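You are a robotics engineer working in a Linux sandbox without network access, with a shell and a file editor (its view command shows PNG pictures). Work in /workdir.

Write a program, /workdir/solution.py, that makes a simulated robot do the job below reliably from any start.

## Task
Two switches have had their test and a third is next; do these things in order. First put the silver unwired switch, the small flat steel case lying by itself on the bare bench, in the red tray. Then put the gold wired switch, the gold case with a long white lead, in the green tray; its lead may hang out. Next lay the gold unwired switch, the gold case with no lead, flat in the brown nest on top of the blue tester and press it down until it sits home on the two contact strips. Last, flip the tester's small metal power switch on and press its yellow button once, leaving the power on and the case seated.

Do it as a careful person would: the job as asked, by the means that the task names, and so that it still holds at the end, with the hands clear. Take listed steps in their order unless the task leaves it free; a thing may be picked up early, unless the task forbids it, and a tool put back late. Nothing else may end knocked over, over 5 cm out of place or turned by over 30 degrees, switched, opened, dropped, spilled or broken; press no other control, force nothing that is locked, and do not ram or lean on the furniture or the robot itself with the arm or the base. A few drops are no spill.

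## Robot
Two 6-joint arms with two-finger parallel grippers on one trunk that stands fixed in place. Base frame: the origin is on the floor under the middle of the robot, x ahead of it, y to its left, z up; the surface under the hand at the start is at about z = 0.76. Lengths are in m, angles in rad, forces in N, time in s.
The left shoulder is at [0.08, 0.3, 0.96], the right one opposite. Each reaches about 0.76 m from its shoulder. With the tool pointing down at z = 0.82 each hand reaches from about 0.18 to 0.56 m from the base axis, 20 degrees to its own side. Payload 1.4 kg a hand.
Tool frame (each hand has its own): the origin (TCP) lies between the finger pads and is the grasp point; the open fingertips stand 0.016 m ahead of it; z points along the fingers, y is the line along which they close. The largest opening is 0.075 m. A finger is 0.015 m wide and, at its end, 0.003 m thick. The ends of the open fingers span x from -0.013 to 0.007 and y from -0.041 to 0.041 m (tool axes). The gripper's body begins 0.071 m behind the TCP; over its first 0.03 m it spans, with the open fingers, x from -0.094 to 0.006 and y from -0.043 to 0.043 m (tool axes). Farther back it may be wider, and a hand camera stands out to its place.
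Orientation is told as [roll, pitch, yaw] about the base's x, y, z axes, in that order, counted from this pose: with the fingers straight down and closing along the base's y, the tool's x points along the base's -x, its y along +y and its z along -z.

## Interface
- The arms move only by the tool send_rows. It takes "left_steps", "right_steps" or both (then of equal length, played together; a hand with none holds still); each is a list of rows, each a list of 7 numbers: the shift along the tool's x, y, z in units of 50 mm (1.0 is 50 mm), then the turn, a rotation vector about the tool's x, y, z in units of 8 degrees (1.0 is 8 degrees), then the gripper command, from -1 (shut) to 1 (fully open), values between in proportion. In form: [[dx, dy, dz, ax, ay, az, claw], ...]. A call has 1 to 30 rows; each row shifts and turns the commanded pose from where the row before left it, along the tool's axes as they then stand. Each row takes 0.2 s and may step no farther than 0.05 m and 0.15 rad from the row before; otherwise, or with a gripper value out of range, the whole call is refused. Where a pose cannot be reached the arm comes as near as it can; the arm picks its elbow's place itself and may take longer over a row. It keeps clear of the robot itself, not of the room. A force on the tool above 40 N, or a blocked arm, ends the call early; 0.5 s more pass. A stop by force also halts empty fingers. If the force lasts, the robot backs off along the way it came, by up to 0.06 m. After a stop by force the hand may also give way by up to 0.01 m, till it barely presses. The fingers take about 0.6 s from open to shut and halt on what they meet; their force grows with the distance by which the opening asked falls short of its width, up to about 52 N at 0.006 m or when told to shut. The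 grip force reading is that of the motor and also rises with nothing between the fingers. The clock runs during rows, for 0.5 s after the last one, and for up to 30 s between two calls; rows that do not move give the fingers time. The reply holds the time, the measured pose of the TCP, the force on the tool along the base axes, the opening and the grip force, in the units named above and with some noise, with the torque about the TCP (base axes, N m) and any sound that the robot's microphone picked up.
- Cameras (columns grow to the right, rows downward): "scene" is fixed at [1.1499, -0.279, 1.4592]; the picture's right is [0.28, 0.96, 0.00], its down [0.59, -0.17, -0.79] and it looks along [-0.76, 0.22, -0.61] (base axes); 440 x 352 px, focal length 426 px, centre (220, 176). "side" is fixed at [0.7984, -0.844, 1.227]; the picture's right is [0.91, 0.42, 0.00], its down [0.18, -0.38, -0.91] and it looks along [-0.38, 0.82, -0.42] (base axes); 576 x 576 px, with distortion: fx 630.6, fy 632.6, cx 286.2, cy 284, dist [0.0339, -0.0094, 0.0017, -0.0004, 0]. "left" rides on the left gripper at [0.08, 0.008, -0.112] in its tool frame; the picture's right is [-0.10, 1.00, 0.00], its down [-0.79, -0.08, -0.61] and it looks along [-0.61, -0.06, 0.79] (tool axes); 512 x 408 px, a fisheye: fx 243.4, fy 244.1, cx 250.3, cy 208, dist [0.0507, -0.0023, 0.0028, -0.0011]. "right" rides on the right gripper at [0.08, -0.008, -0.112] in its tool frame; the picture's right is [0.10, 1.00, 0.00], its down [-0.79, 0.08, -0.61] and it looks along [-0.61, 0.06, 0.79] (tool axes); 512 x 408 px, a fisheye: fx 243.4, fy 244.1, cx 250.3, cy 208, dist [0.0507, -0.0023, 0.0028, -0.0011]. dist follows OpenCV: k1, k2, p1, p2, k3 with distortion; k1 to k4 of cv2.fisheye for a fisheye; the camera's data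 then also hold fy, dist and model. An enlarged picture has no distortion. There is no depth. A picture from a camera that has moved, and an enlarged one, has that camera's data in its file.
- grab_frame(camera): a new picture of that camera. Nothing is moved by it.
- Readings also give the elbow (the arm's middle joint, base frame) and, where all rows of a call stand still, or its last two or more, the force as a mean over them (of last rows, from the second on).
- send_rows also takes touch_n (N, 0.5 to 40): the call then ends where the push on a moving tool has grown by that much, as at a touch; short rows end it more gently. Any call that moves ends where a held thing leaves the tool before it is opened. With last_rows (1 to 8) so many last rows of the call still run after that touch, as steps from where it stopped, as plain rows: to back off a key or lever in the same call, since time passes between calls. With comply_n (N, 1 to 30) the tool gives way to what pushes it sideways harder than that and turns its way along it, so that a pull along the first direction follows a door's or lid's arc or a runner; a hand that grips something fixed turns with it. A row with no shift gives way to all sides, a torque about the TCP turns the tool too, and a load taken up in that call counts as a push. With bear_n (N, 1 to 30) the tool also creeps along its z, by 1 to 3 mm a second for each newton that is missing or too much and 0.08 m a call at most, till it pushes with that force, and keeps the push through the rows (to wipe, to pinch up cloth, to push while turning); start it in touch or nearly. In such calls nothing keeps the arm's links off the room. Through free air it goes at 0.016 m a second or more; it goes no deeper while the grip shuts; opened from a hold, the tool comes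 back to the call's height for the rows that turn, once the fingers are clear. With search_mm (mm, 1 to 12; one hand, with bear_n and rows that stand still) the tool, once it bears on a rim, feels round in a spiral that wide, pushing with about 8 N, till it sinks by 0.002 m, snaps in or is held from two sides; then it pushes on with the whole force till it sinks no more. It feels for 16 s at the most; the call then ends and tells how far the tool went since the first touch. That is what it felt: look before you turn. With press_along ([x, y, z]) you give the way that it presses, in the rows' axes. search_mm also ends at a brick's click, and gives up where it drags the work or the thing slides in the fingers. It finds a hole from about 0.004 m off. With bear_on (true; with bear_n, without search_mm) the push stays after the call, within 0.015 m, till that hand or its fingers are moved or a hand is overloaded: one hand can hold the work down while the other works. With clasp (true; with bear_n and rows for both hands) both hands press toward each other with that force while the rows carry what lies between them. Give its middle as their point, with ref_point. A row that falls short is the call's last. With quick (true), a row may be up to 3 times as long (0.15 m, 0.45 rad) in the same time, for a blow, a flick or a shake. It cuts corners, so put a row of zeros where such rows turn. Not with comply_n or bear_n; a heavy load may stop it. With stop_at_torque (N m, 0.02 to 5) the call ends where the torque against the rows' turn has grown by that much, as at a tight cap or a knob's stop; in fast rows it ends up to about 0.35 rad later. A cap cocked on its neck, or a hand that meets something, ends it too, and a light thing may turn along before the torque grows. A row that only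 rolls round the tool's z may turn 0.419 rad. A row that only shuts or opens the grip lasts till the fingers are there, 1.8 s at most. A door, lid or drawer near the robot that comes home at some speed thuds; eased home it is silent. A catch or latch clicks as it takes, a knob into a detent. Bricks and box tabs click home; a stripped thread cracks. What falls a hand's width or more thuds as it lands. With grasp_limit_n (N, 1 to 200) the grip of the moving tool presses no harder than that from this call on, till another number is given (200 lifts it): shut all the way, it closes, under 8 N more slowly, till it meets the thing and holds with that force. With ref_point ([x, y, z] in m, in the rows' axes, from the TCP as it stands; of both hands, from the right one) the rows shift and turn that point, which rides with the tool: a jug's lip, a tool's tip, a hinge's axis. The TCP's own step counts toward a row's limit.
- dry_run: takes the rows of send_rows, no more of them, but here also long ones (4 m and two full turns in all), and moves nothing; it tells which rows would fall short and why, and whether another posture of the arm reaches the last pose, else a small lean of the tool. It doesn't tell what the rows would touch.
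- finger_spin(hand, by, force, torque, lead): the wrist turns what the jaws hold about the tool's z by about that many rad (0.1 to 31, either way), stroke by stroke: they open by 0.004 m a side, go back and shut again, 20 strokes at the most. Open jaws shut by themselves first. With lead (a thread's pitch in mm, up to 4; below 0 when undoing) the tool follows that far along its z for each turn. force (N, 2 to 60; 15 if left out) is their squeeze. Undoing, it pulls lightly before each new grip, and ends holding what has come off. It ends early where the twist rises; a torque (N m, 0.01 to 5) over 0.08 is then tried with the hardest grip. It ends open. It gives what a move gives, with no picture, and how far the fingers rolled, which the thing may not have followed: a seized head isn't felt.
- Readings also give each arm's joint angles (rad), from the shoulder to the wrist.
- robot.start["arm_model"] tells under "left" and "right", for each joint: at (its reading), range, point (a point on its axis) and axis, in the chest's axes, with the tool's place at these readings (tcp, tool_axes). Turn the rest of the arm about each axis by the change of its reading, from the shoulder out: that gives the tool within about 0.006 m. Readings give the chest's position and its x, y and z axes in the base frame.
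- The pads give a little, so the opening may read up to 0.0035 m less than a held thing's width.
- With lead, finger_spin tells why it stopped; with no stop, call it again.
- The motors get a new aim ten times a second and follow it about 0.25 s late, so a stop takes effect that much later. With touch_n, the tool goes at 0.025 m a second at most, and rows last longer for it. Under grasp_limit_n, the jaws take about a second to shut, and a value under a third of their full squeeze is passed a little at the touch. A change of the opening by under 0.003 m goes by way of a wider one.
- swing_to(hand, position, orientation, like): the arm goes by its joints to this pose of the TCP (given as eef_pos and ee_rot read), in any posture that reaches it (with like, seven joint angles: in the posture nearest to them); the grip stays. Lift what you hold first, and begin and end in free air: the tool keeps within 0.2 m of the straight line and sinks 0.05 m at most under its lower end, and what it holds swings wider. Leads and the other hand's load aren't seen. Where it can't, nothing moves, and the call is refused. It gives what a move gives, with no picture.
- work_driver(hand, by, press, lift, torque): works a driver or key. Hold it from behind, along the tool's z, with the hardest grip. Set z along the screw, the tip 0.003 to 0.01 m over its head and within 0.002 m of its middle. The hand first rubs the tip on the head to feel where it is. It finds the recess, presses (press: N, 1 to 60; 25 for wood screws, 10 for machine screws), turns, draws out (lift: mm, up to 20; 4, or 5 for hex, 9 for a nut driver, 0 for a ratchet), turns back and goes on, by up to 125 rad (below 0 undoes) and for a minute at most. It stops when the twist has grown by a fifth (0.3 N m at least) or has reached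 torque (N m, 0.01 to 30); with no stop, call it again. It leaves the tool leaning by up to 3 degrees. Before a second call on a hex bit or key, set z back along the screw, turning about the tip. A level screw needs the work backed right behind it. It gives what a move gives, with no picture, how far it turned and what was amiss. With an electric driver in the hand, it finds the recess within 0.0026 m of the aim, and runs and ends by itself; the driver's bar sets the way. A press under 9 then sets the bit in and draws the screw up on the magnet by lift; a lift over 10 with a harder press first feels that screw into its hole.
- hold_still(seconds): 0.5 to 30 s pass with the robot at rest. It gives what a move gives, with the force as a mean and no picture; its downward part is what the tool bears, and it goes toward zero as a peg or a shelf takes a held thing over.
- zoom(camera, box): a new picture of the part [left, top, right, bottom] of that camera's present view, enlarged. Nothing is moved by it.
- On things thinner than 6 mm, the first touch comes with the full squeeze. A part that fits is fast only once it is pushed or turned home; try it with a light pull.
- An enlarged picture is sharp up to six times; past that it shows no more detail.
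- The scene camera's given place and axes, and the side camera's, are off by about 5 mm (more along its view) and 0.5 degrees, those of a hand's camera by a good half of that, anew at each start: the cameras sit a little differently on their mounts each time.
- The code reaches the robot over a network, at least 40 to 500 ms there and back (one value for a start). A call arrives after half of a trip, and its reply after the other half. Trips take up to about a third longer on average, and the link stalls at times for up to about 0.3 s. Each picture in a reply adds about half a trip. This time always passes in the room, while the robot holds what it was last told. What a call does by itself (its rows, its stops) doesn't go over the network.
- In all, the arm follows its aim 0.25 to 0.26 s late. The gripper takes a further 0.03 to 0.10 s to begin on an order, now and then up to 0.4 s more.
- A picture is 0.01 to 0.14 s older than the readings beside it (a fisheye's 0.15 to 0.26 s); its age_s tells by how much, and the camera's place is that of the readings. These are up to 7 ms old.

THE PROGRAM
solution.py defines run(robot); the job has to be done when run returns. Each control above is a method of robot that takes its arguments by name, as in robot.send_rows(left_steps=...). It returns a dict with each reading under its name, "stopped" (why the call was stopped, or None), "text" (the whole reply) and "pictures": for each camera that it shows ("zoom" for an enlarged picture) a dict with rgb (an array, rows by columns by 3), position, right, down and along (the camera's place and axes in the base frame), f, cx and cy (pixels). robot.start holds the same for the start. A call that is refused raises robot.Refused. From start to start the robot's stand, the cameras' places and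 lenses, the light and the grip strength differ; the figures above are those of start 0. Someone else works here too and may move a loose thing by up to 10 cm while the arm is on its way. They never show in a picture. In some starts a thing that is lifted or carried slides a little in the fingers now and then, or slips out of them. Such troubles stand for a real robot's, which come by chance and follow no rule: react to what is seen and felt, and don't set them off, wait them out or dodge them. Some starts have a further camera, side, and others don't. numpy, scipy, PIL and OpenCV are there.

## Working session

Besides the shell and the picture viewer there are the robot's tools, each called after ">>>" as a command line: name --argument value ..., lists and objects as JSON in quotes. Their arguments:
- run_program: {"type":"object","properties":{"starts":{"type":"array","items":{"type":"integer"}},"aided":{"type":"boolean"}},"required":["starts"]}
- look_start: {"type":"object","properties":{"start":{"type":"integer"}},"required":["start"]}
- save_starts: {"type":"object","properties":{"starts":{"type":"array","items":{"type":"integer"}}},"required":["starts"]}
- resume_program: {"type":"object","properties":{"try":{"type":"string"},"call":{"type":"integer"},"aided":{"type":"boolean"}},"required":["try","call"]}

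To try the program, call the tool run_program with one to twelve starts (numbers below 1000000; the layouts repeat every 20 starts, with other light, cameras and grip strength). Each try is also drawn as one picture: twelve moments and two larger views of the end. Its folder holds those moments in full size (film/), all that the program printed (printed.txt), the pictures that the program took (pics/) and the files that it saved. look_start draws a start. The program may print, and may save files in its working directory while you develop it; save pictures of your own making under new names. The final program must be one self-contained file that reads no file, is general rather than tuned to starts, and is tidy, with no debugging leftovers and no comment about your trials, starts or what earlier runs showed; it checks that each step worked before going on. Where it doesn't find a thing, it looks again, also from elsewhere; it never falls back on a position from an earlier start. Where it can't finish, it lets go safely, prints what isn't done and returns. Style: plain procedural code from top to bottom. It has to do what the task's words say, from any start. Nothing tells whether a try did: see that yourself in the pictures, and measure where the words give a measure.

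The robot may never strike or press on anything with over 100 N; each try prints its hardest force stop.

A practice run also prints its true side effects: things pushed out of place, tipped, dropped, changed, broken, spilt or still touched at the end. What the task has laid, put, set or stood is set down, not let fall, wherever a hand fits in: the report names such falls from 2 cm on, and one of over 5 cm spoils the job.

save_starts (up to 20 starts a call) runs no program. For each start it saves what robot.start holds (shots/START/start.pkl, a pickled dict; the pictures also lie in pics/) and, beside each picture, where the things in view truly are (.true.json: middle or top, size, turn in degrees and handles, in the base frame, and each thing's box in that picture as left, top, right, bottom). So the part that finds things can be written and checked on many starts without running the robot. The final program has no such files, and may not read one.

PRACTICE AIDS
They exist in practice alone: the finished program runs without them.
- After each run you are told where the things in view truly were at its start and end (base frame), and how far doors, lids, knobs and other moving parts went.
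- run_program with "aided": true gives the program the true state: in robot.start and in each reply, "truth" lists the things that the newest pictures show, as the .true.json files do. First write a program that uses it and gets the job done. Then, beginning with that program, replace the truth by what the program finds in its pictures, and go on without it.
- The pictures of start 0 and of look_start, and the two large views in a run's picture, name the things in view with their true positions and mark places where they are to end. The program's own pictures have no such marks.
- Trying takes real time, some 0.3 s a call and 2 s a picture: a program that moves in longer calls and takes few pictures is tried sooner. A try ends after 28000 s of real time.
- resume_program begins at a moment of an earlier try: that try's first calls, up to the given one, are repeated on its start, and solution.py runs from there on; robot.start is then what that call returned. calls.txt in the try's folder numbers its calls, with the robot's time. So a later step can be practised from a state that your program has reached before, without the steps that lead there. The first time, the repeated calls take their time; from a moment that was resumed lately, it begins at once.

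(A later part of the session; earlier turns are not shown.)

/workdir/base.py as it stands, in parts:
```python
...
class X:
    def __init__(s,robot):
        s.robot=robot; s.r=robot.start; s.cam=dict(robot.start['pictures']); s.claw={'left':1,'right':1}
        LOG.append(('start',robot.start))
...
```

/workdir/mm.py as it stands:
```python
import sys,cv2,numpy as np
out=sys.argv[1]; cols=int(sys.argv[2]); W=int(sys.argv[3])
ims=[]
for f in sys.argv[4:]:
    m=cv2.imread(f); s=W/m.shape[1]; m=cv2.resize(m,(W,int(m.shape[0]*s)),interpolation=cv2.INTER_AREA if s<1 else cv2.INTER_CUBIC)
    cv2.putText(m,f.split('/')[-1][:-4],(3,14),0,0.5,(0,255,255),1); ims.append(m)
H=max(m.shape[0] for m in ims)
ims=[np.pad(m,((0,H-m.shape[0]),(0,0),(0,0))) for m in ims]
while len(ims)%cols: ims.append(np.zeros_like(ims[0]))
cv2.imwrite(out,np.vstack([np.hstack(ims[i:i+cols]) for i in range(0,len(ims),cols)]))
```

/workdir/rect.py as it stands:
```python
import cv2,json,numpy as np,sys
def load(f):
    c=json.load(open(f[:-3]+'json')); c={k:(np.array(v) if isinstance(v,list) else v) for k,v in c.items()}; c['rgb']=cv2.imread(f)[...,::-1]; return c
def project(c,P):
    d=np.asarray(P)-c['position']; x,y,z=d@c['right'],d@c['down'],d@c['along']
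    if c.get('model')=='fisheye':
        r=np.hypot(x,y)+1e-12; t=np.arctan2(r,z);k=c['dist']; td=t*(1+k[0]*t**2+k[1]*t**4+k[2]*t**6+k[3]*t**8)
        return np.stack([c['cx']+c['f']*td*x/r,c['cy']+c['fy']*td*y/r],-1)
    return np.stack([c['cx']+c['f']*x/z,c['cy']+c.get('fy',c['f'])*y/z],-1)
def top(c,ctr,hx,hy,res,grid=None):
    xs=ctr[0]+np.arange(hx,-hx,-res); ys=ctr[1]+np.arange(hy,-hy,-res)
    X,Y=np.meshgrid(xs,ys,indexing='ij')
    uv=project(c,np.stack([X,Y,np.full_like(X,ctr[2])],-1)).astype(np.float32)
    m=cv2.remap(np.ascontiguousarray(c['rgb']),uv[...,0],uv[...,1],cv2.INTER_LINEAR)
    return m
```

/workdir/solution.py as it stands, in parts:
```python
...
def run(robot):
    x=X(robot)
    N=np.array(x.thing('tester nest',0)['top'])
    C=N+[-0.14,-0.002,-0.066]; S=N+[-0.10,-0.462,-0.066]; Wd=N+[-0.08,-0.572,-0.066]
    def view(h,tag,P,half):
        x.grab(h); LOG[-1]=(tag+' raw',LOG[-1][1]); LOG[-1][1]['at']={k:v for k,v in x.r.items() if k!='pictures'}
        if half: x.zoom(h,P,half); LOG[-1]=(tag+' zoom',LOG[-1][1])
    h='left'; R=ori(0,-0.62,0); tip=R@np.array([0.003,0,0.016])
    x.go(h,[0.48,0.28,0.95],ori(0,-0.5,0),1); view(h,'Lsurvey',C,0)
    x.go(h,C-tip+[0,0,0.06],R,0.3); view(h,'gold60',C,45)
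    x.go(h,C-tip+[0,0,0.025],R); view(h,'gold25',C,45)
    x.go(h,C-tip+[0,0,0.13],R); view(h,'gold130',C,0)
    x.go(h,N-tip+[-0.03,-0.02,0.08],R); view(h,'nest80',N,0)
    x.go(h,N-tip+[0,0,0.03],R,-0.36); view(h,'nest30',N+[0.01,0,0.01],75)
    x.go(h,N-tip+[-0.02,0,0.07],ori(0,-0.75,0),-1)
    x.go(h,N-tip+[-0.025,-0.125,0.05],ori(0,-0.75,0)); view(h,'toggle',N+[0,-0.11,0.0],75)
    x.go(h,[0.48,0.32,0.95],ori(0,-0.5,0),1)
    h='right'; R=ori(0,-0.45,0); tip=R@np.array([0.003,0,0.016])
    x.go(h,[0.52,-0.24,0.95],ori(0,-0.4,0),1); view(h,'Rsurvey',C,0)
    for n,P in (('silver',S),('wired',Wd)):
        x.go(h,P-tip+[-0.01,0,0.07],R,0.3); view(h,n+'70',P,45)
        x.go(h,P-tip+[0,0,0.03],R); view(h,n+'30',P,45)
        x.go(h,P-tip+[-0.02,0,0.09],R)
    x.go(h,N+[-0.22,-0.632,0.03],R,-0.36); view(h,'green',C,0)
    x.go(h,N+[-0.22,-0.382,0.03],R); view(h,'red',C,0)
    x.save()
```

```bash
cd /workdir
cat > ds.py <<'E'
import pickle,glob,numpy as np,cv2
np.set_printoptions(precision=4,suppress=True,linewidth=200)
STARTS=[0,1,2,3,5,7,8,9,11,13,14,16]
def load(s,run='005'):
    L=pickle.load(open(f'runs/{run}_start{s}/log.pkl','rb')); D={}
    for tag,r in L:
        if tag=='start': D['start']=r
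        elif tag.endswith(' raw') or tag.endswith(' zoom'):
            D[tag]=list(r['pictures'].values())[0]
            if 'at' in r: D[tag[:-4]+' at']=r['at']
    T=D['start']['truth']; T=T if isinstance(T,list) else T['things']
    D['N']=np.array([t for t in T if t['name']=='tester nest'][0]['top'])
    return D
def sheet(ims,cols,W,out='v.png',labels=None):
    o=[]
    for i,m in enumerate(ims):
        m=np.ascontiguousarray(m); m=m if m.ndim==3 else np.dstack([m]*3)
        s=W/m.shape[1]; m=cv2.resize(m,(W,int(m.shape[0]*s)),interpolation=cv2.INTER_AREA if s<1 else cv2.INTER_CUBIC)
        if labels: cv2.putText(m,str(labels[i]),(3,14),0,0.5,(255,255,0),1)
        o.append(m)
    H=max(m.shape[0] for m in o); o=[np.pad(m,((0,H-m.shape[0]),(0,0),(0,0))) for m in o]
    while len(o)%cols:o.append(np.zeros_like(o[0]))
    cv2.imwrite(out,np.vstack([np.hstack(o[i:i+cols]) for i in range(0,len(o),cols)])[...,::-1])
E
python3 -c "
from ds import *
D=[load(s) for s in STARTS]
sheet([d[t+' zoom']['rgb'] for t in ('gold25','silver30','wired30','nest30') for d in D],8,200,labels=STARTS*4)
"
```

```text
(no output)
```

View /workdir/v.png

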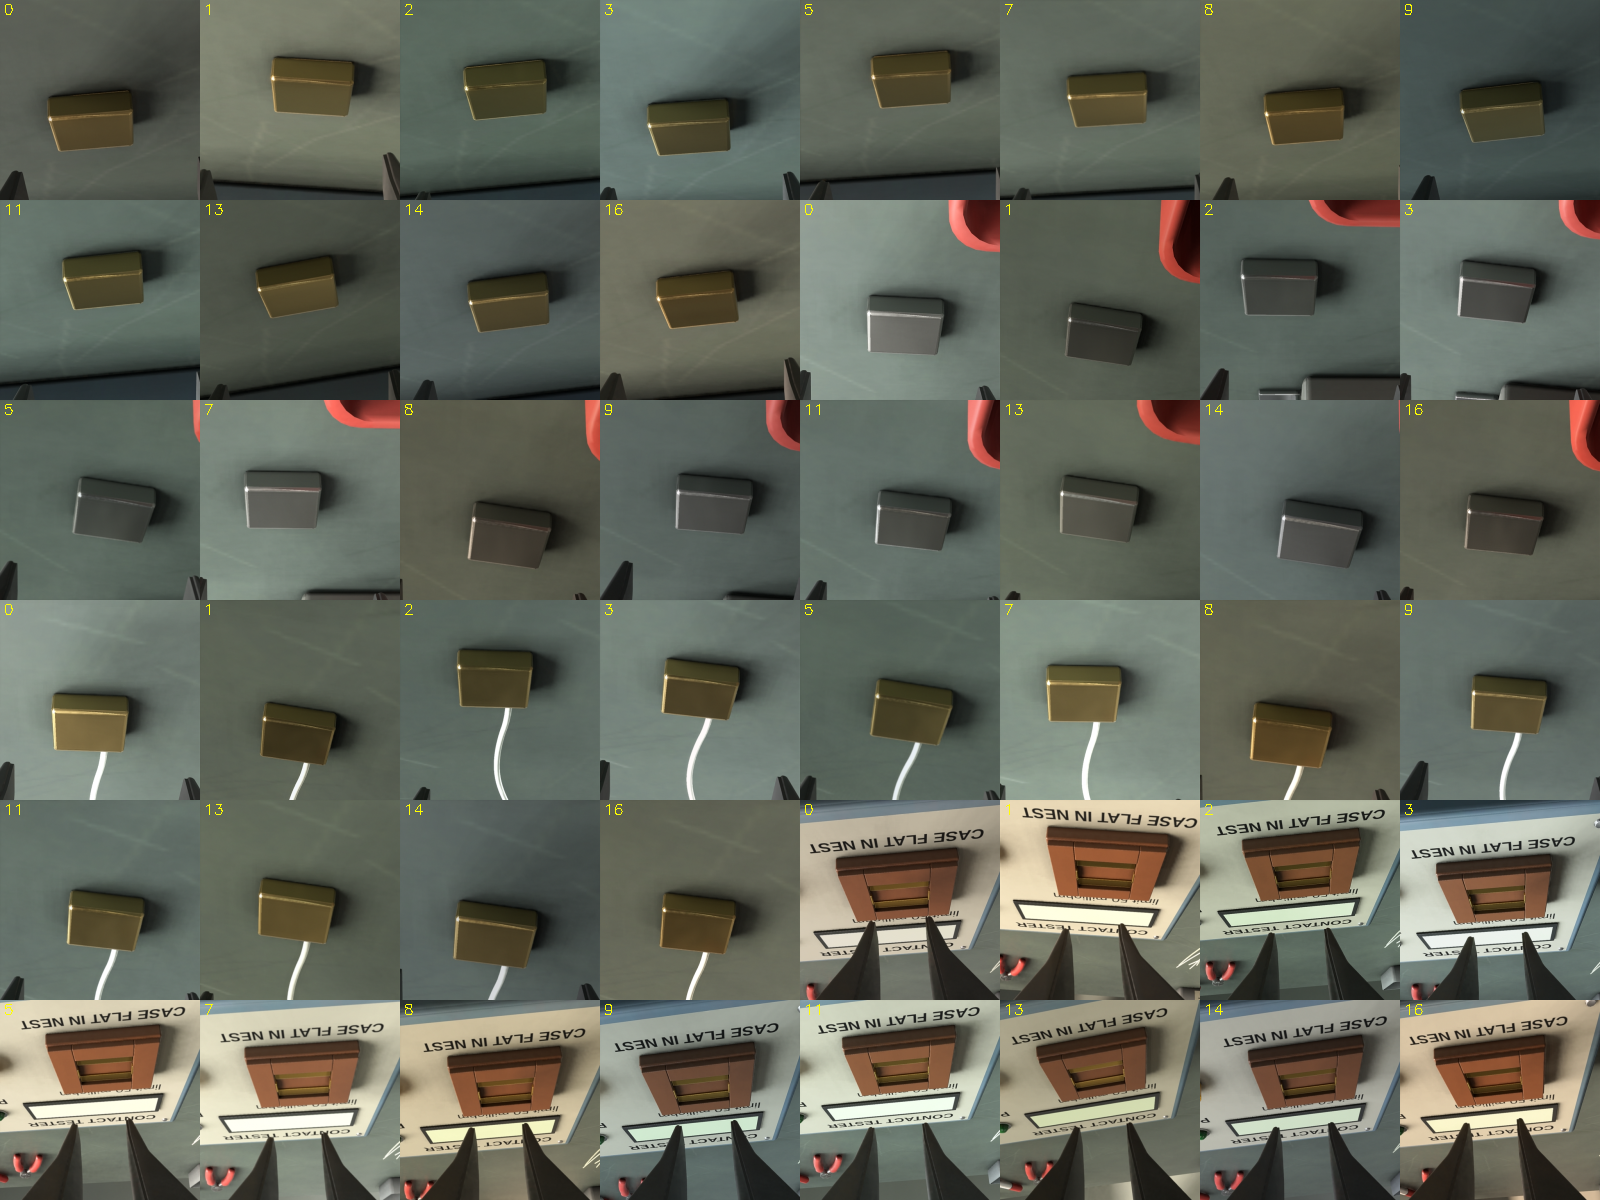

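```bash
cd /workdir; cat > fit0.py <<'E'
from ds import *
from scipy.spatial.transform import Rotation as Rot
from scipy.optimize import least_squares
from scipy import ndimage as ndi
from rect import project
def ray(c,uv):
    uv=np.asarray(uv,float); x=(uv[...,0]-c['cx'])/c['f']; y=(uv[...,1]-c['cy'])/c.get('fy',c['f']); z=np.ones_like(x)
    if c.get('model')=='fisheye':
        td=np.hypot(x,y)+1e-12; t=td.copy(); k=c['dist']
        for _ in range(6): t=td/(1+k[0]*t**2+k[1]*t**4+k[2]*t**6+k[3]*t**8)
        x,y,z=x/td*np.sin(t),y/td*np.sin(t),np.cos(t)
    d=x[...,None]*c['right']+y[...,None]*c['down']+z[...,None]*c['along']
    return d/np.linalg.norm(d,axis=-1,keepdims=True)
def place(P,x,piv): return Rot.from_rotvec(x[:3]).apply(P-piv)+piv+x[3:6]
G0=dict(zp=-0.0095,x0=-0.0345,x1=0.1175,y0=-0.158,y1=0.055,dx0=0.061,dx1=0.085,dy0=-0.056,dy1=0.043,zd=-0.0075,hx=0.022,hy=0.027,zt=0.003,bx=0.0225,gy=0.015,px=0.0125)
def segs(g):
    S=[]
    def rect(x0,x1,y0,y1,z,sign,n,w='0123'):
        c=[((x0,y0),(x0,y1),(1,0)),((x1,y0),(x1,y1),(-1,0)),((x0,y0),(x1,y0),(0,1)),((x0,y1),(x1,y1),(0,-1))]
        for i in w:
            a,b,d=c[int(i)]; S.append((np.r_[a,z],np.r_[b,z],sign*np.r_[d,0],n))
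    rect(g['x0'],g['x1'],g['y0'],g['y1'],g['zp'],1,40)
    rect(g['dx0'],g['dx1'],g['dy0'],g['dy1'],g['zd'],1,16)
    rect(-g['hx'],g['hx'],-g['hy'],g['hy'],g['zt'],-1,16,'123')
    rect(-g['bx'],g['bx'],-g['hy'],g['hy'],g['zp'],-1,16,'0')
    rect(-g['px'],g['px'],-0.013,0.013,g['zt'],-1,12,'01')
    P=[];T=[];B=[];I=[]
    for i,(a,b,d,n) in enumerate(S):
        for t in np.linspace(0.08,0.92,n): P.append(a+t*(b-a));T.append((b-a)/np.linalg.norm(b-a));B.append(d);I.append(i)
    return np.array(P),np.array(T),np.array(B),np.array(I)
def measure(c,P,T,B,reach):
    if 'g' not in c: c['g']=cv2.GaussianBlur(c['rgb'][...,1].astype(np.float32),(0,0),0.6)
    uv=project(c,P); t=project(c,P+1e-4*T)-uv; n=np.stack([-t[:,1],t[:,0]],1); n/=np.linalg.norm(n,axis=1)[:,None]
    n*=np.sign(((project(c,P+1e-4*B)-uv)*n).sum(1))[:,None]
    s=np.arange(-reach-1,reach+1.01,0.5); q=uv[:,None]+s[None,:,None]*n[:,None]
    v=ndi.map_coordinates(c['g'],[q[...,1],q[...,0]],order=1,cval=np.nan)
    d=np.nan_to_num(v[:,2:]-v[:,:-2]); s=s[1:-1]
    k=np.argmax((d*np.exp(-0.5*(s/reach)**2))[:,1:-1],1)+1; r=np.arange(len(k))
    a,b,e=d[r,k-1],d[r,k],d[r,k+1]
    off=s[k]+np.clip(0.25*(a-e)/np.minimum(a-2*b+e,-1e-6),-0.5,0.5)
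    ok=(b>5)&np.isfinite(v).all(1)&((P-c['position'])@c['along']>0.02)
    return uv+off[:,None]*n,n,ok
def blob(c,mask,near):
    n,l,st,ce=cv2.connectedComponentsWithStats(mask.astype(np.uint8))
    i=[j for j in range(1,n) if st[j,4]>60 and np.linalg.norm(ce[j]-near)<70]
    return ce[max(i,key=lambda j:st[j,4])] if i else None
def fit(views,N,piv,g,x=None):
    c=views[0]
    if x is None:
        L=np.log(c['rgb']+8.)
        pts=np.array([N+[-.003,-.072,-0.001],N]); uv=project(c,pts)
        a=blob(c,(L[...,1]-L[...,2]>0.5)&(L[...,0]-L[...,1]<0.4)&(c['rgb'][...,0]>110),uv[0]); b=blob(c,(L[...,0]-L[...,1]>0.25)&(L[...,1]-L[...,2]<0.55),uv[1])
        obs=[(p,u) for p,u in zip(pts,(a,b)) if u is not None]
        x=least_squares(lambda x:np.r_[np.concatenate([(project(c,place(p[None],x,piv))[0]-u)/2 for p,u in obs]),x[:3]/.06,x[3:]/.004],np.zeros(6),x_scale=.01).x
    P,T,B,I=segs(g)
    for reach in(12,8,6,4,3,2,2):
        R=Rot.from_rotvec(x[:3]); M=[measure(c,place(P+N,x,piv),R.apply(T),R.apply(B),reach*(c['f']/243)**.7) for c in (views if reach<5 else views[:1])]
        def f(x):
            Q=place(P+N,x,piv); return np.concatenate([((project(c,Q)-u)*n).sum(1)[ok] for c,(u,n,ok) in zip(views,M)]+[x[:3]/.2,x[3:]/.03])
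        s=least_squares(f,x,loss='cauchy',f_scale=reach/4,x_scale=.01); x=s.x
    return x,M,s.fun
if __name__=='__main__':
    ims=[]
    for s in (0,1,13):
        D=load(s)
        for t in('gold130','nest80','nest30','toggle'):
            V=[D[t+' raw']]+([D[t+' zoom']] if t+' zoom' in D else []); piv=np.array(D[t+' at']['left_eef_pos'])
            x,M,r=fit(V,D['N'],piv,G0); print(s,t,np.degrees(x[:3]).round(1),(x[3:]*1000).round(1),np.median(abs(r)).round(2))
            m=cv2.resize(V[0]['rgb'],None,fx=1,fy=1).copy()
            for u in project(V[0],place(segs(G0)[0]+D['N'],x,piv)): cv2.circle(m,(int(round(u[0])),int(round(u[1]))),1,(255,0,255),-1)
            ims.append(m[:300])
    sheet(ims,4,450)
E
python3 fit0.py
```

```text
0 gold130 [ 0.5 -0.5 -4.7] [-10.5   4.5  18.7] 0.67
0 nest80 [-1.1 -1.9 -2.2] [-14.8   1.6  11.1] 0.31
0 nest30 [-1.2 -2.8 -2.4] [-12.4   2.3   7.8] 0.62
0 toggle [-1.  -2.1 -1.5] [-17.7  -5.9  11.8] 0.39
1 gold130 [ 5.7  3.9 -9.5] [13.1 10.6  2.2] 0.47
1 nest80 [ 6.5  2.1 -6. ] [-9.9 -0.4 -0.9] 0.26
1 nest30 [ 6.5  1.9 -6.7] [-9.2  1.1 -1.8] 0.51
1 toggle [ 7.5  0.8 -4.6] [-10.1  -4.5  -1.1] 0.34
13 gold130 [-4.2  4.2 -1.1] [12.3 14.4 -5.9] 0.55
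13 nest80 [-3.1  3.4  3.1] [-2.3 -3.7 -6.3] 0.26
13 nest30 [-3.9  2.4  2.4] [-0.1  1.8 -9. ] 0.77
13 toggle [-2.8  3.2  2.8] [-2.  -1.  -6.7] 0.38
```

View /workdir/v.png

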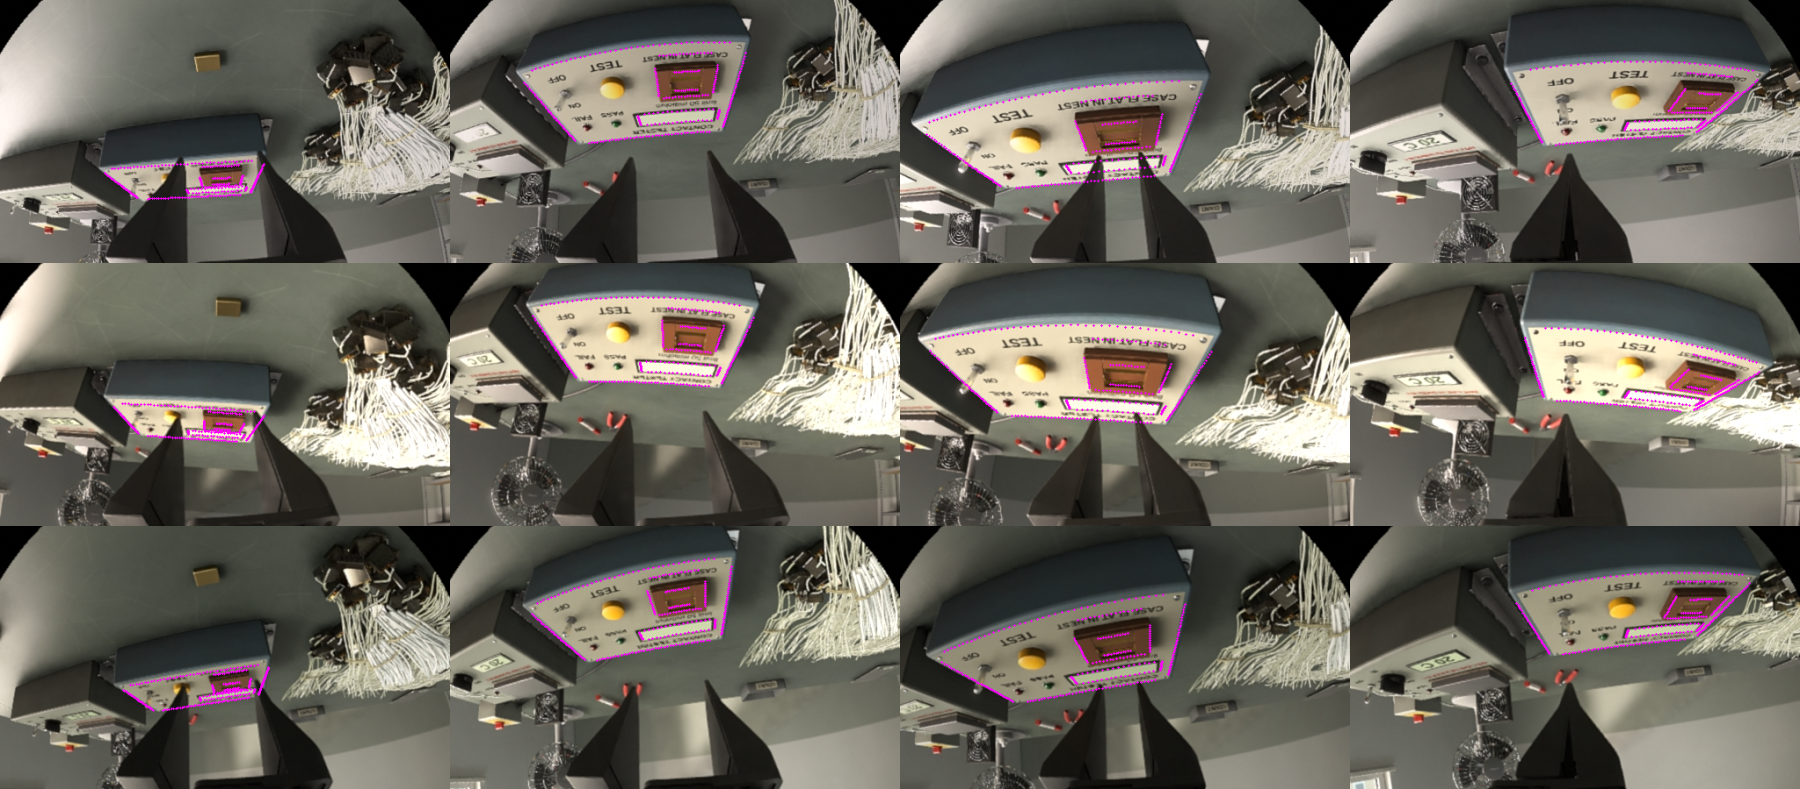

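```bash
cd /workdir; cat > ba.py <<'E'
from fit0 import *
g=dict(G0); g.update(y0=-0.161,y1=0.051,x0=-0.0345,dy0=-0.06,dy1=0.039)
sets=[]
for s in STARTS[:8]:
    D=load(s)
    for t in('nest80','nest30','toggle'):
        V=[D[t+' raw']]+([D[t+' zoom']] if t+' zoom' in D else []); sets.append([V,D['N'],np.array(D[t+' at']['left_eef_pos']),None])
keys=['zp','x0','x1','y0','y1','dx0','dx1','dy0','dy1','zd','hx','bx','px']
for it in range(5):
    Ms=[]
    for S in sets:
        x,M,r=fit(S[0],S[1],S[2],g,S[3]); S[3]=x
        P,T,B,I=segs(g); R=Rot.from_rotvec(x[:3])
        Ms.append([measure(c,place(P+S[1],x,S[2]),R.apply(T),R.apply(B),(6,5,3,2,2)[it]*(c['f']/243)**.7) for c in S[0]])
    def f(v):
        gg=dict(g); gg.update(zip(keys,v)); P=segs(gg)[0]; o=[]
        for i,(S,M) in enumerate(zip(sets,Ms)):
            Q=place(P+S[1],v[len(keys)+6*i:][:6],S[2])
            o+=[((project(c,Q)-u)*n).sum(1)[ok] for c,(u,n,ok) in zip(S[0],M)]
        return np.concatenate(o)
    v=np.r_[[g[k] for k in keys],np.concatenate([S[3] for S in sets])]
    for k in range(6):
        r=f(v); J=np.stack([(f(v+1e-6*e)-r)/1e-6 for e in np.eye(len(v))],1) if k%3==0 else J
        w=1/(1+(r/(2,1.5,1,.6,.5)[it])**2); v=v-np.linalg.solve(J.T@(J*w[:,None]),J.T@(w*r))
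    g.update(zip(keys,v))
    for i,S in enumerate(sets): S[3]=v[len(keys)+6*i:][:6]
    print({k:round(float(g[k])*1000,2) for k in keys},np.median(abs(f(v))))
for S in sets: print(np.degrees(S[3][:3]).round(1),(S[3][3:]*1000).round(1))
pickle.dump(g,open('g.pkl','wb'))
ims=[]
for S in sets[:3]:
  for c in S[0]:
    m=cv2.resize(c['rgb'],None,fx=2,fy=2,interpolation=cv2.INTER_CUBIC)
    for u in project(c,place(segs(g)[0]+S[1],S[3],S[2])): cv2.circle(m,(int(round(2*u[0]+.5)),int(round(2*u[1]+.5))),1,(255,0,255),-1)
    ims.append(m[:800])
sheet(ims[1:3],2,900)
E
python3 ba.py
```

```text
{'zp': -4.34, 'x0': -42.31, 'x1': 94.57, 'y0': -148.08, 'y1': 46.13, 'dx0': 44.32, 'dx1': 64.7, 'dy0': -56.1, 'dy1': 30.58, 'zd': -1.63, 'hx': 21.36, 'bx': 31.56, 'px': 11.65} 0.3514570099235022
{'zp': -2.2, 'x0': -43.7, 'x1': 86.05, 'y0': -141.92, 'y1': 43.1, 'dx0': 38.69, 'dx1': 57.98, 'dy0': -54.15, 'dy1': 28.37, 'zd': 0.29, 'hx': 20.17, 'bx': 33.5, 'px': 11.33} 0.33035852871748517
{'zp': -1.7, 'x0': -43.98, 'x1': 84.58, 'y0': -140.82, 'y1': 42.49, 'dx0': 37.68, 'dx1': 56.77, 'dy0': -53.82, 'dy1': 27.93, 'zd': 0.74, 'hx': 20.02, 'bx': 33.88, 'px': 11.31} 0.3045705205776696
{'zp': -1.43, 'x0': -44.24, 'x1': 83.96, 'y0': -140.34, 'y1': 42.23, 'dx0': 37.15, 'dx1': 56.19, 'dy0': -53.68, 'dy1': 27.74, 'zd': 1.0, 'hx': 19.97, 'bx': 34.21, 'px': 11.32} 0.2921503913452983
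{'zp': -1.3, 'x0': -44.34, 'x1': 83.57, 'y0': -140.05, 'y1': 42.1, 'dx0': 36.87, 'dx1': 55.88, 'dy0': -53.59, 'dy1': 27.65, 'zd': 1.13, 'hx': 19.94, 'bx': 34.35, 'px': 11.31} 0.2854158536768908
[-0.8 -2.8 -1.7] [-22.5   2.   23.5]
[-0.  -2.9 -1.1] [-17.8   4.2  15.1]
[-1.1 -2.5 -1.3] [-25.2 -17.4  17.9]
[ 6.9  1.1 -5.5] [-18.   -1.1  11.9]
[ 7.1  1.  -5.2] [-13.8   2.1   4.1]
[ 7.5  0.4 -4.4] [-19.  -16.8   3.3]
[-1.2  2.6 -1.2] [-17.6   3.9  12.8]
[-0.9  2.4 -0.9] [-14.7   6.6   5.4]
[ 0.6  2.8 -1.2] [-18.6 -11.5   4.8]
[-0.2 -1.9 -1.1] [-16.1   0.9  21.8]
[ 0.5 -1.9 -0.7] [-12.2   2.3  13.9]
[-0.3 -1.8 -0.9] [-18.2 -18.1  16.4]
[ 0.8  2.9 -0. ] [-15.8   3.5   9.4]
[1.2 2.7 0.4] [-12.4   5.9   1.2]
[1.3 2.5 0.4] [-16.2 -10.8   1.8]
[ 0.8  1.8 -2.2] [-12.8   1.2  13.3]
[ 1.   1.6 -1.9] [-8.   5.   5.6]
[ 1.3  1.6 -1.9] [-13.1 -12.2   5.6]
[-0.9 -1.2 -2.1] [-13.5   3.8  17.3]
[-0.6 -1.4 -1.8] [-9.1  7.5  9.1]
[-0.9 -1.  -1.8] [-13.9 -13.6  11.9]
[-0.7 -1.1  0.8] [-19.3   1.5  19. ]
[-0.1 -1.   1.4] [-15.7   4.6  11.2]
[-1.1 -1.1  1. ] [-20.6 -15.1  13.5]
```

View /workdir/v.png

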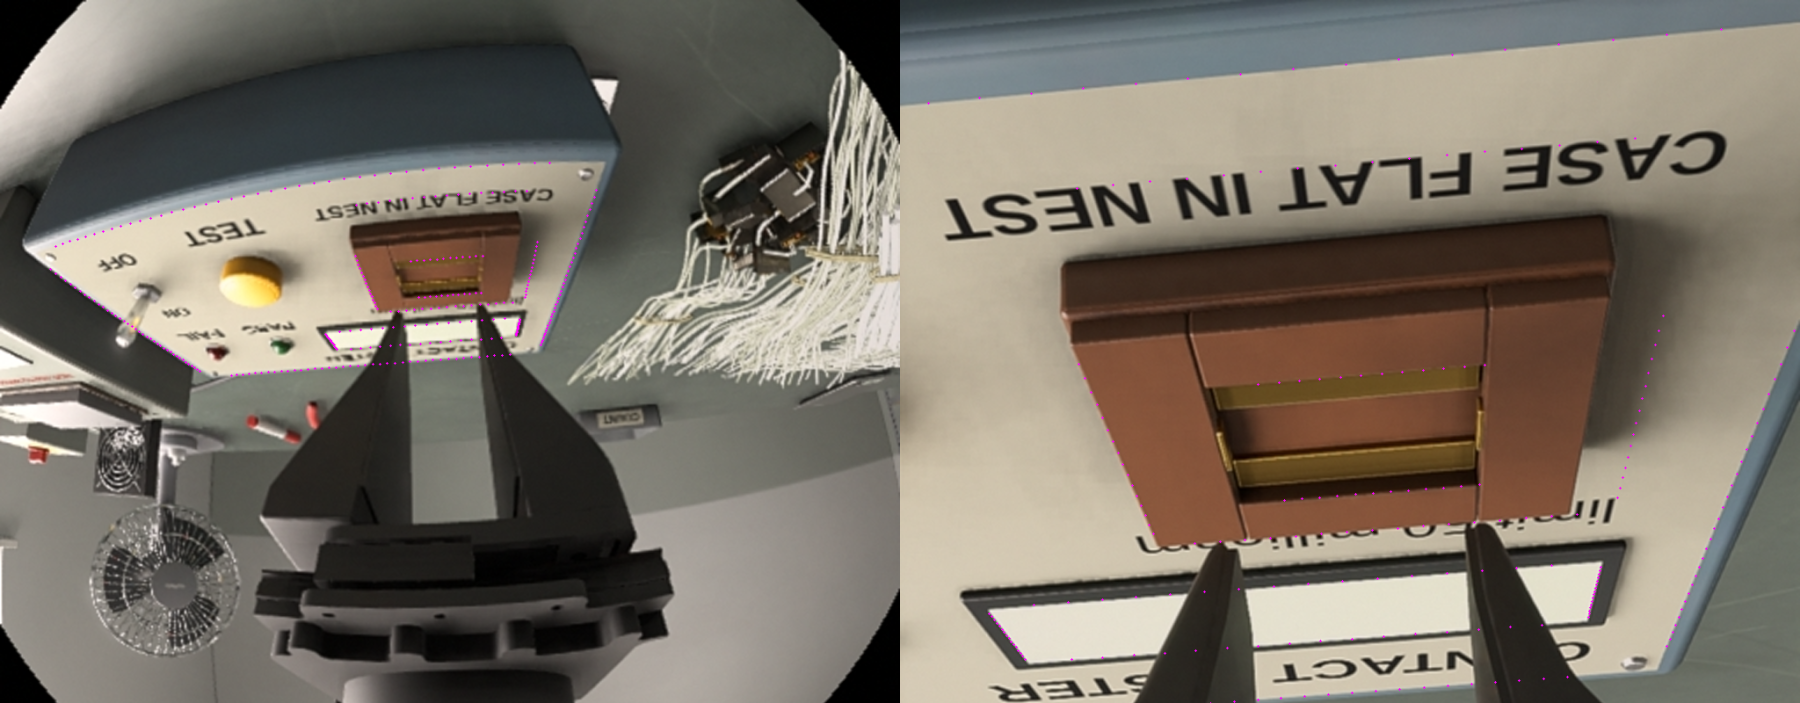

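```bash
cd /workdir; cat > man.py <<'E'
from fit0 import *
D=load(0); c=D['nest30 zoom']; N=D['N']; piv=np.array(D['nest30 at']['left_eef_pos'])
px=lambda p:(np.array(p,float)-[900,0]+.5)/(900/512)-.5
hx,hy=.0217,.0267
P=np.array([[-hx,-hy,.003],[-hx,hy,.003],[hx,hy,.003],[hx,-hy,.003],[-.0127,-.0152,.003],[-.0127,.0152,.003],[.0127,.0152,.003],[.0127,-.0152,.003]])
U=px([(1072,343),(1609,298),(1570,513),(1157,545),(1207,387),(1484,364),(1477,485),(1240,502)])
s=least_squares(lambda x:(project(c,place(P+N,x,piv))-U).ravel(),np.zeros(6),x_scale=.01); x=s.x
print(np.degrees(x[:3]),x[3:]*1000,s.fun)
R=Rot.from_rotvec(x[:3]); o=R.inv().apply(c['position']-piv-x[3:])+piv-N
def hit(u,ax,v): d=R.inv().apply(ray(c,px(u))); return (o+d*(v-o[ax])/d[ax])*1000
print('base',hit((1063,262),0,-.023),hit((1608,215),0,-.023))
for z in(-.008,-.009):
  print(z)
  for u in[(988,611),(1603,560),(1592,618),(1030,668)]: print('disp',hit(u,2,z+.002))
  for u in[(1660,672),(900,104),(1800,24)]: print('panel',hit(u,2,z))
E
python3 man.py
```

```text
[-0.066  -2.9929 -1.3225] [-5.0848  1.0708  7.7873] [ 1.1909  0.2715 -0.9903  0.6392 -1.463   0.0043  1.3863 -0.3326 -2.5508 -0.6135  2.2041 -0.7767  2.1465 -0.1801 -1.9181  0.9845]
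base [-23.     -27.6959  -6.0879] [-23.      27.7067  -6.1284]
-0.008
disp [ 55.9832 -61.0222  -6.    ]
disp [54.3583 36.1255 -6.    ]
disp [76.1906 36.781  -6.    ]
disp [ 79.8774 -61.266   -6.    ]
panel [108.8625  53.6409  -8.    ]
panel [-42.9133 -37.0221  -8.    ]
panel [-42.73    42.1337  -8.    ]
-0.009
disp [ 58.0278 -61.7275  -7.    ]
disp [56.3852 36.4785 -7.    ]
disp [78.4554 37.1412 -7.    ]
disp [ 82.1823 -61.9739  -7.    ]
panel [111.4273  54.1732  -9.    ]
panel [-41.9668 -37.4564  -9.    ]
panel [-41.7815  42.5433  -9.    ]
```

```bash
cd /workdir; sed -i 's/^g=dict(G0).*/g=dict(G0); g.update(zp=-.008,x0=-.043,x1=.109,y0=-0.158,y1=0.054,dx0=.056,dx1=.078,dy0=-0.061,dy1=0.037,zd=-.006,bx=.0215,hx=.0217,hy=.0268)/' ba.py; python3 ba.py
```

```text
{'zp': -6.55, 'x0': -44.03, 'x1': 103.63, 'y0': -157.37, 'y1': 51.82, 'dx0': 49.19, 'dx1': 71.16, 'dy0': -58.46, 'dy1': 34.97, 'zd': -3.48, 'hx': 22.07, 'bx': 22.6, 'px': 12.38} 0.32643115461140926
{'zp': -6.6, 'x0': -43.9, 'x1': 103.69, 'y0': -158.56, 'y1': 51.71, 'dx0': 49.95, 'dx1': 71.9, 'dy0': -58.93, 'dy1': 34.99, 'zd': -3.85, 'hx': 22.0, 'bx': 22.45, 'px': 12.4} 0.26980923156385056
{'zp': -6.66, 'x0': -43.89, 'x1': 104.24, 'y0': -159.11, 'y1': 51.76, 'dx0': 50.31, 'dx1': 72.34, 'dy0': -59.14, 'dy1': 35.04, 'zd': -3.93, 'hx': 21.89, 'bx': 22.41, 'px': 12.42} 0.24420440487282563
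{'zp': -6.66, 'x0': -43.91, 'x1': 104.32, 'y0': -159.16, 'y1': 51.81, 'dx0': 50.29, 'dx1': 72.32, 'dy0': -59.13, 'dy1': 35.07, 'zd': -3.89, 'hx': 21.83, 'bx': 22.42, 'px': 12.43} 0.23227540177784706
{'zp': -6.63, 'x0': -43.93, 'x1': 104.19, 'y0': -159.05, 'y1': 51.79, 'dx0': 50.19, 'dx1': 72.22, 'dy0': -59.09, 'dy1': 35.05, 'zd': -3.84, 'hx': 21.82, 'bx': 22.45, 'px': 12.43} 0.22630084561907232
[-0.4 -2.7 -1.3] [-7.3 -0.6  8.7]
[-0.1 -2.9 -1.3] [-6.   1.1  8.4]
[-1.1 -2.5 -1.4] [-9.6 -4.5 10.1]
[ 7.3  1.1 -5.1] [-2.7 -3.2 -4.2]
[ 7.1  1.  -5.2] [-2.3 -0.6 -4.2]
[ 7.3  0.4 -4.5] [-2.  -3.2 -3. ]
[-0.7  2.7 -0.9] [-2.3  1.1 -2.5]
[-0.9  2.4 -0.8] [-2.4  3.9 -2.6]
[ 0.4  3.  -1.2] [-2.5  2.1 -4.1]
[ 0.2 -1.9 -0.8] [-0.3 -1.9  7. ]
[ 0.3 -2.  -0.9] [ 0.6 -1.2  6.4]
[-0.4 -1.8 -0.9] [-1.7 -5.5  8.8]
[1.1 2.9 0.3] [ 0.1  1.  -7. ]
[1.1 2.7 0.3] [ 0.4  3.2 -7.5]
[1.2 2.5 0.3] [ 0.7  2.6 -7. ]
[ 1.3  1.9 -1.8] [ 3.5 -1.7 -2.2]
[ 1.   1.6 -1.9] [ 4.6  2.1 -2.7]
[ 1.2  1.7 -1.9] [ 3.9  0.9 -2.9]
[-0.5 -1.1 -1.7] [3.  1.1 2.2]
[-0.6 -1.4 -1.6] [3.6 4.8 1.5]
[-1.  -0.9 -1.8] [ 2.7 -0.5  3.1]
[-0.4 -1.   1.1] [-3.6 -0.5  3.9]
[-0.2 -1.1  1.2] [-2.9  1.5  3.4]
[-1.2 -1.1  1. ] [-5.  -1.8  5.3]
```

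View /workdir/v.png

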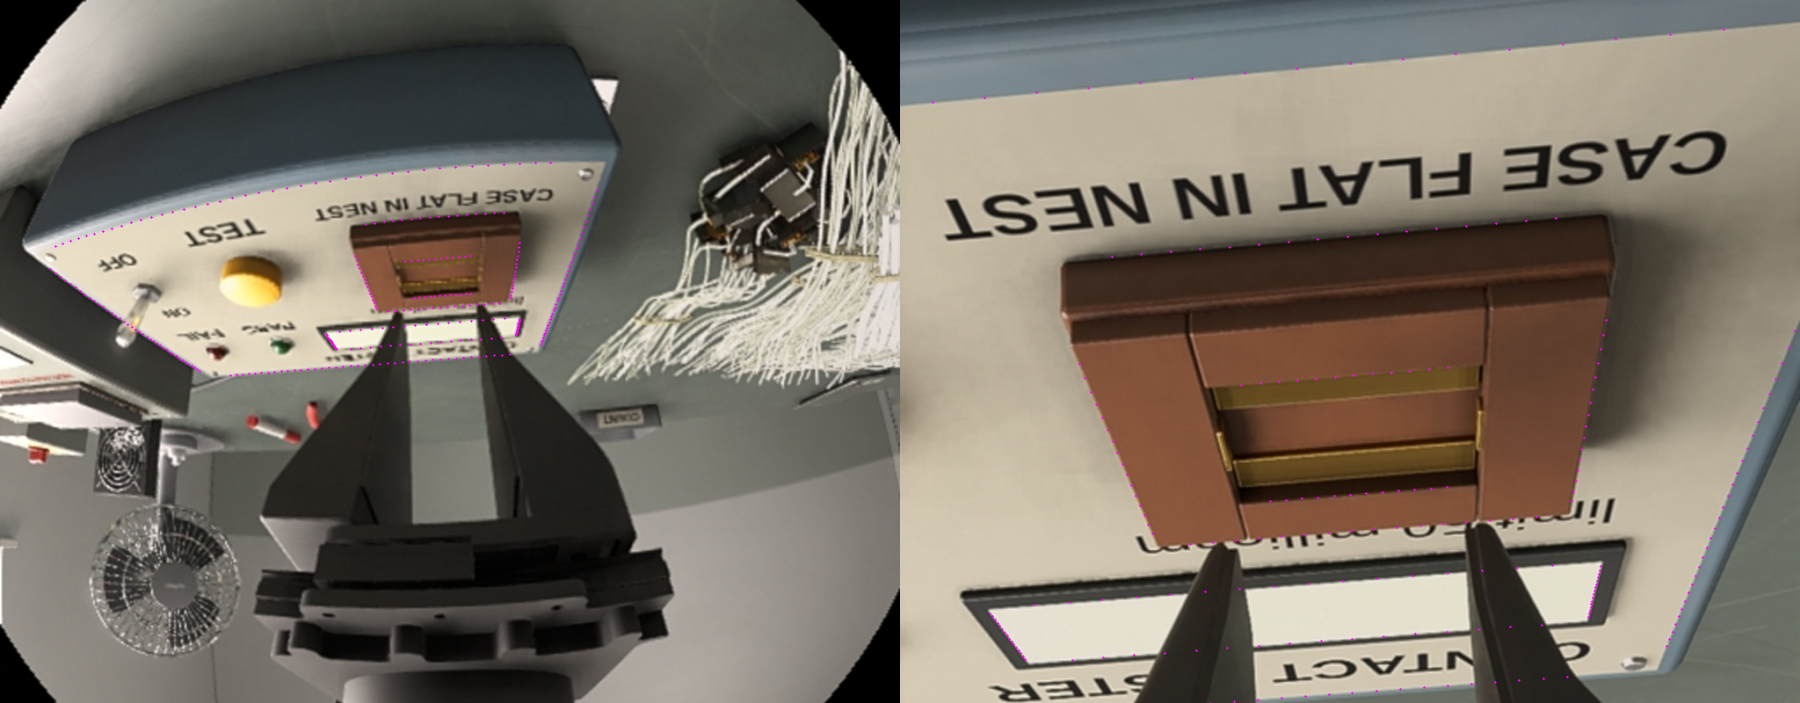

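```bash
cd /workdir
cat > t1.py <<'E'
from fit0 import *
from rect import top
ims=[]
for s in (0,5,13,8):
    D=load(s)
    for t,ctr in(('Rsurvey raw',[.56,-.25,.766]),):
        m=top(D[t],ctr,.13,.22,.001); L=np.log(m+6.); 
        gr=L[...,1]-(L[...,0]+L[...,2])/2; ye=L[...,0]-L[...,2]
        ims+=[m,np.clip(128+(gr-np.median(gr))*900,0,255).astype('u1'),np.clip(60+(ye-np.median(ye))*300,0,255).astype('u1')]
z=[]
for s in (1,5,13,8,16,0):
    D=load(s)
    m=D['silver30 zoom']['rgb']; L=np.log(cv2.GaussianBlur(m.astype('f4'),(0,0),1)+6.); gr=L[...,1]-(L[...,0]+L[...,2])/2
    e=np.sqrt(sum(cv2.Sobel(L,-1,*d)**2 for d in((0,1),(1,0))).sum(2))/8
    z.append(np.hstack([np.clip(128+(gr-np.median(gr))*900,0,255),np.clip(e*3000,0,255)]).astype('u1')[100:480])
sheet(ims+z,3,500)
E
python3 t1.py
```

```text
(no output)
```

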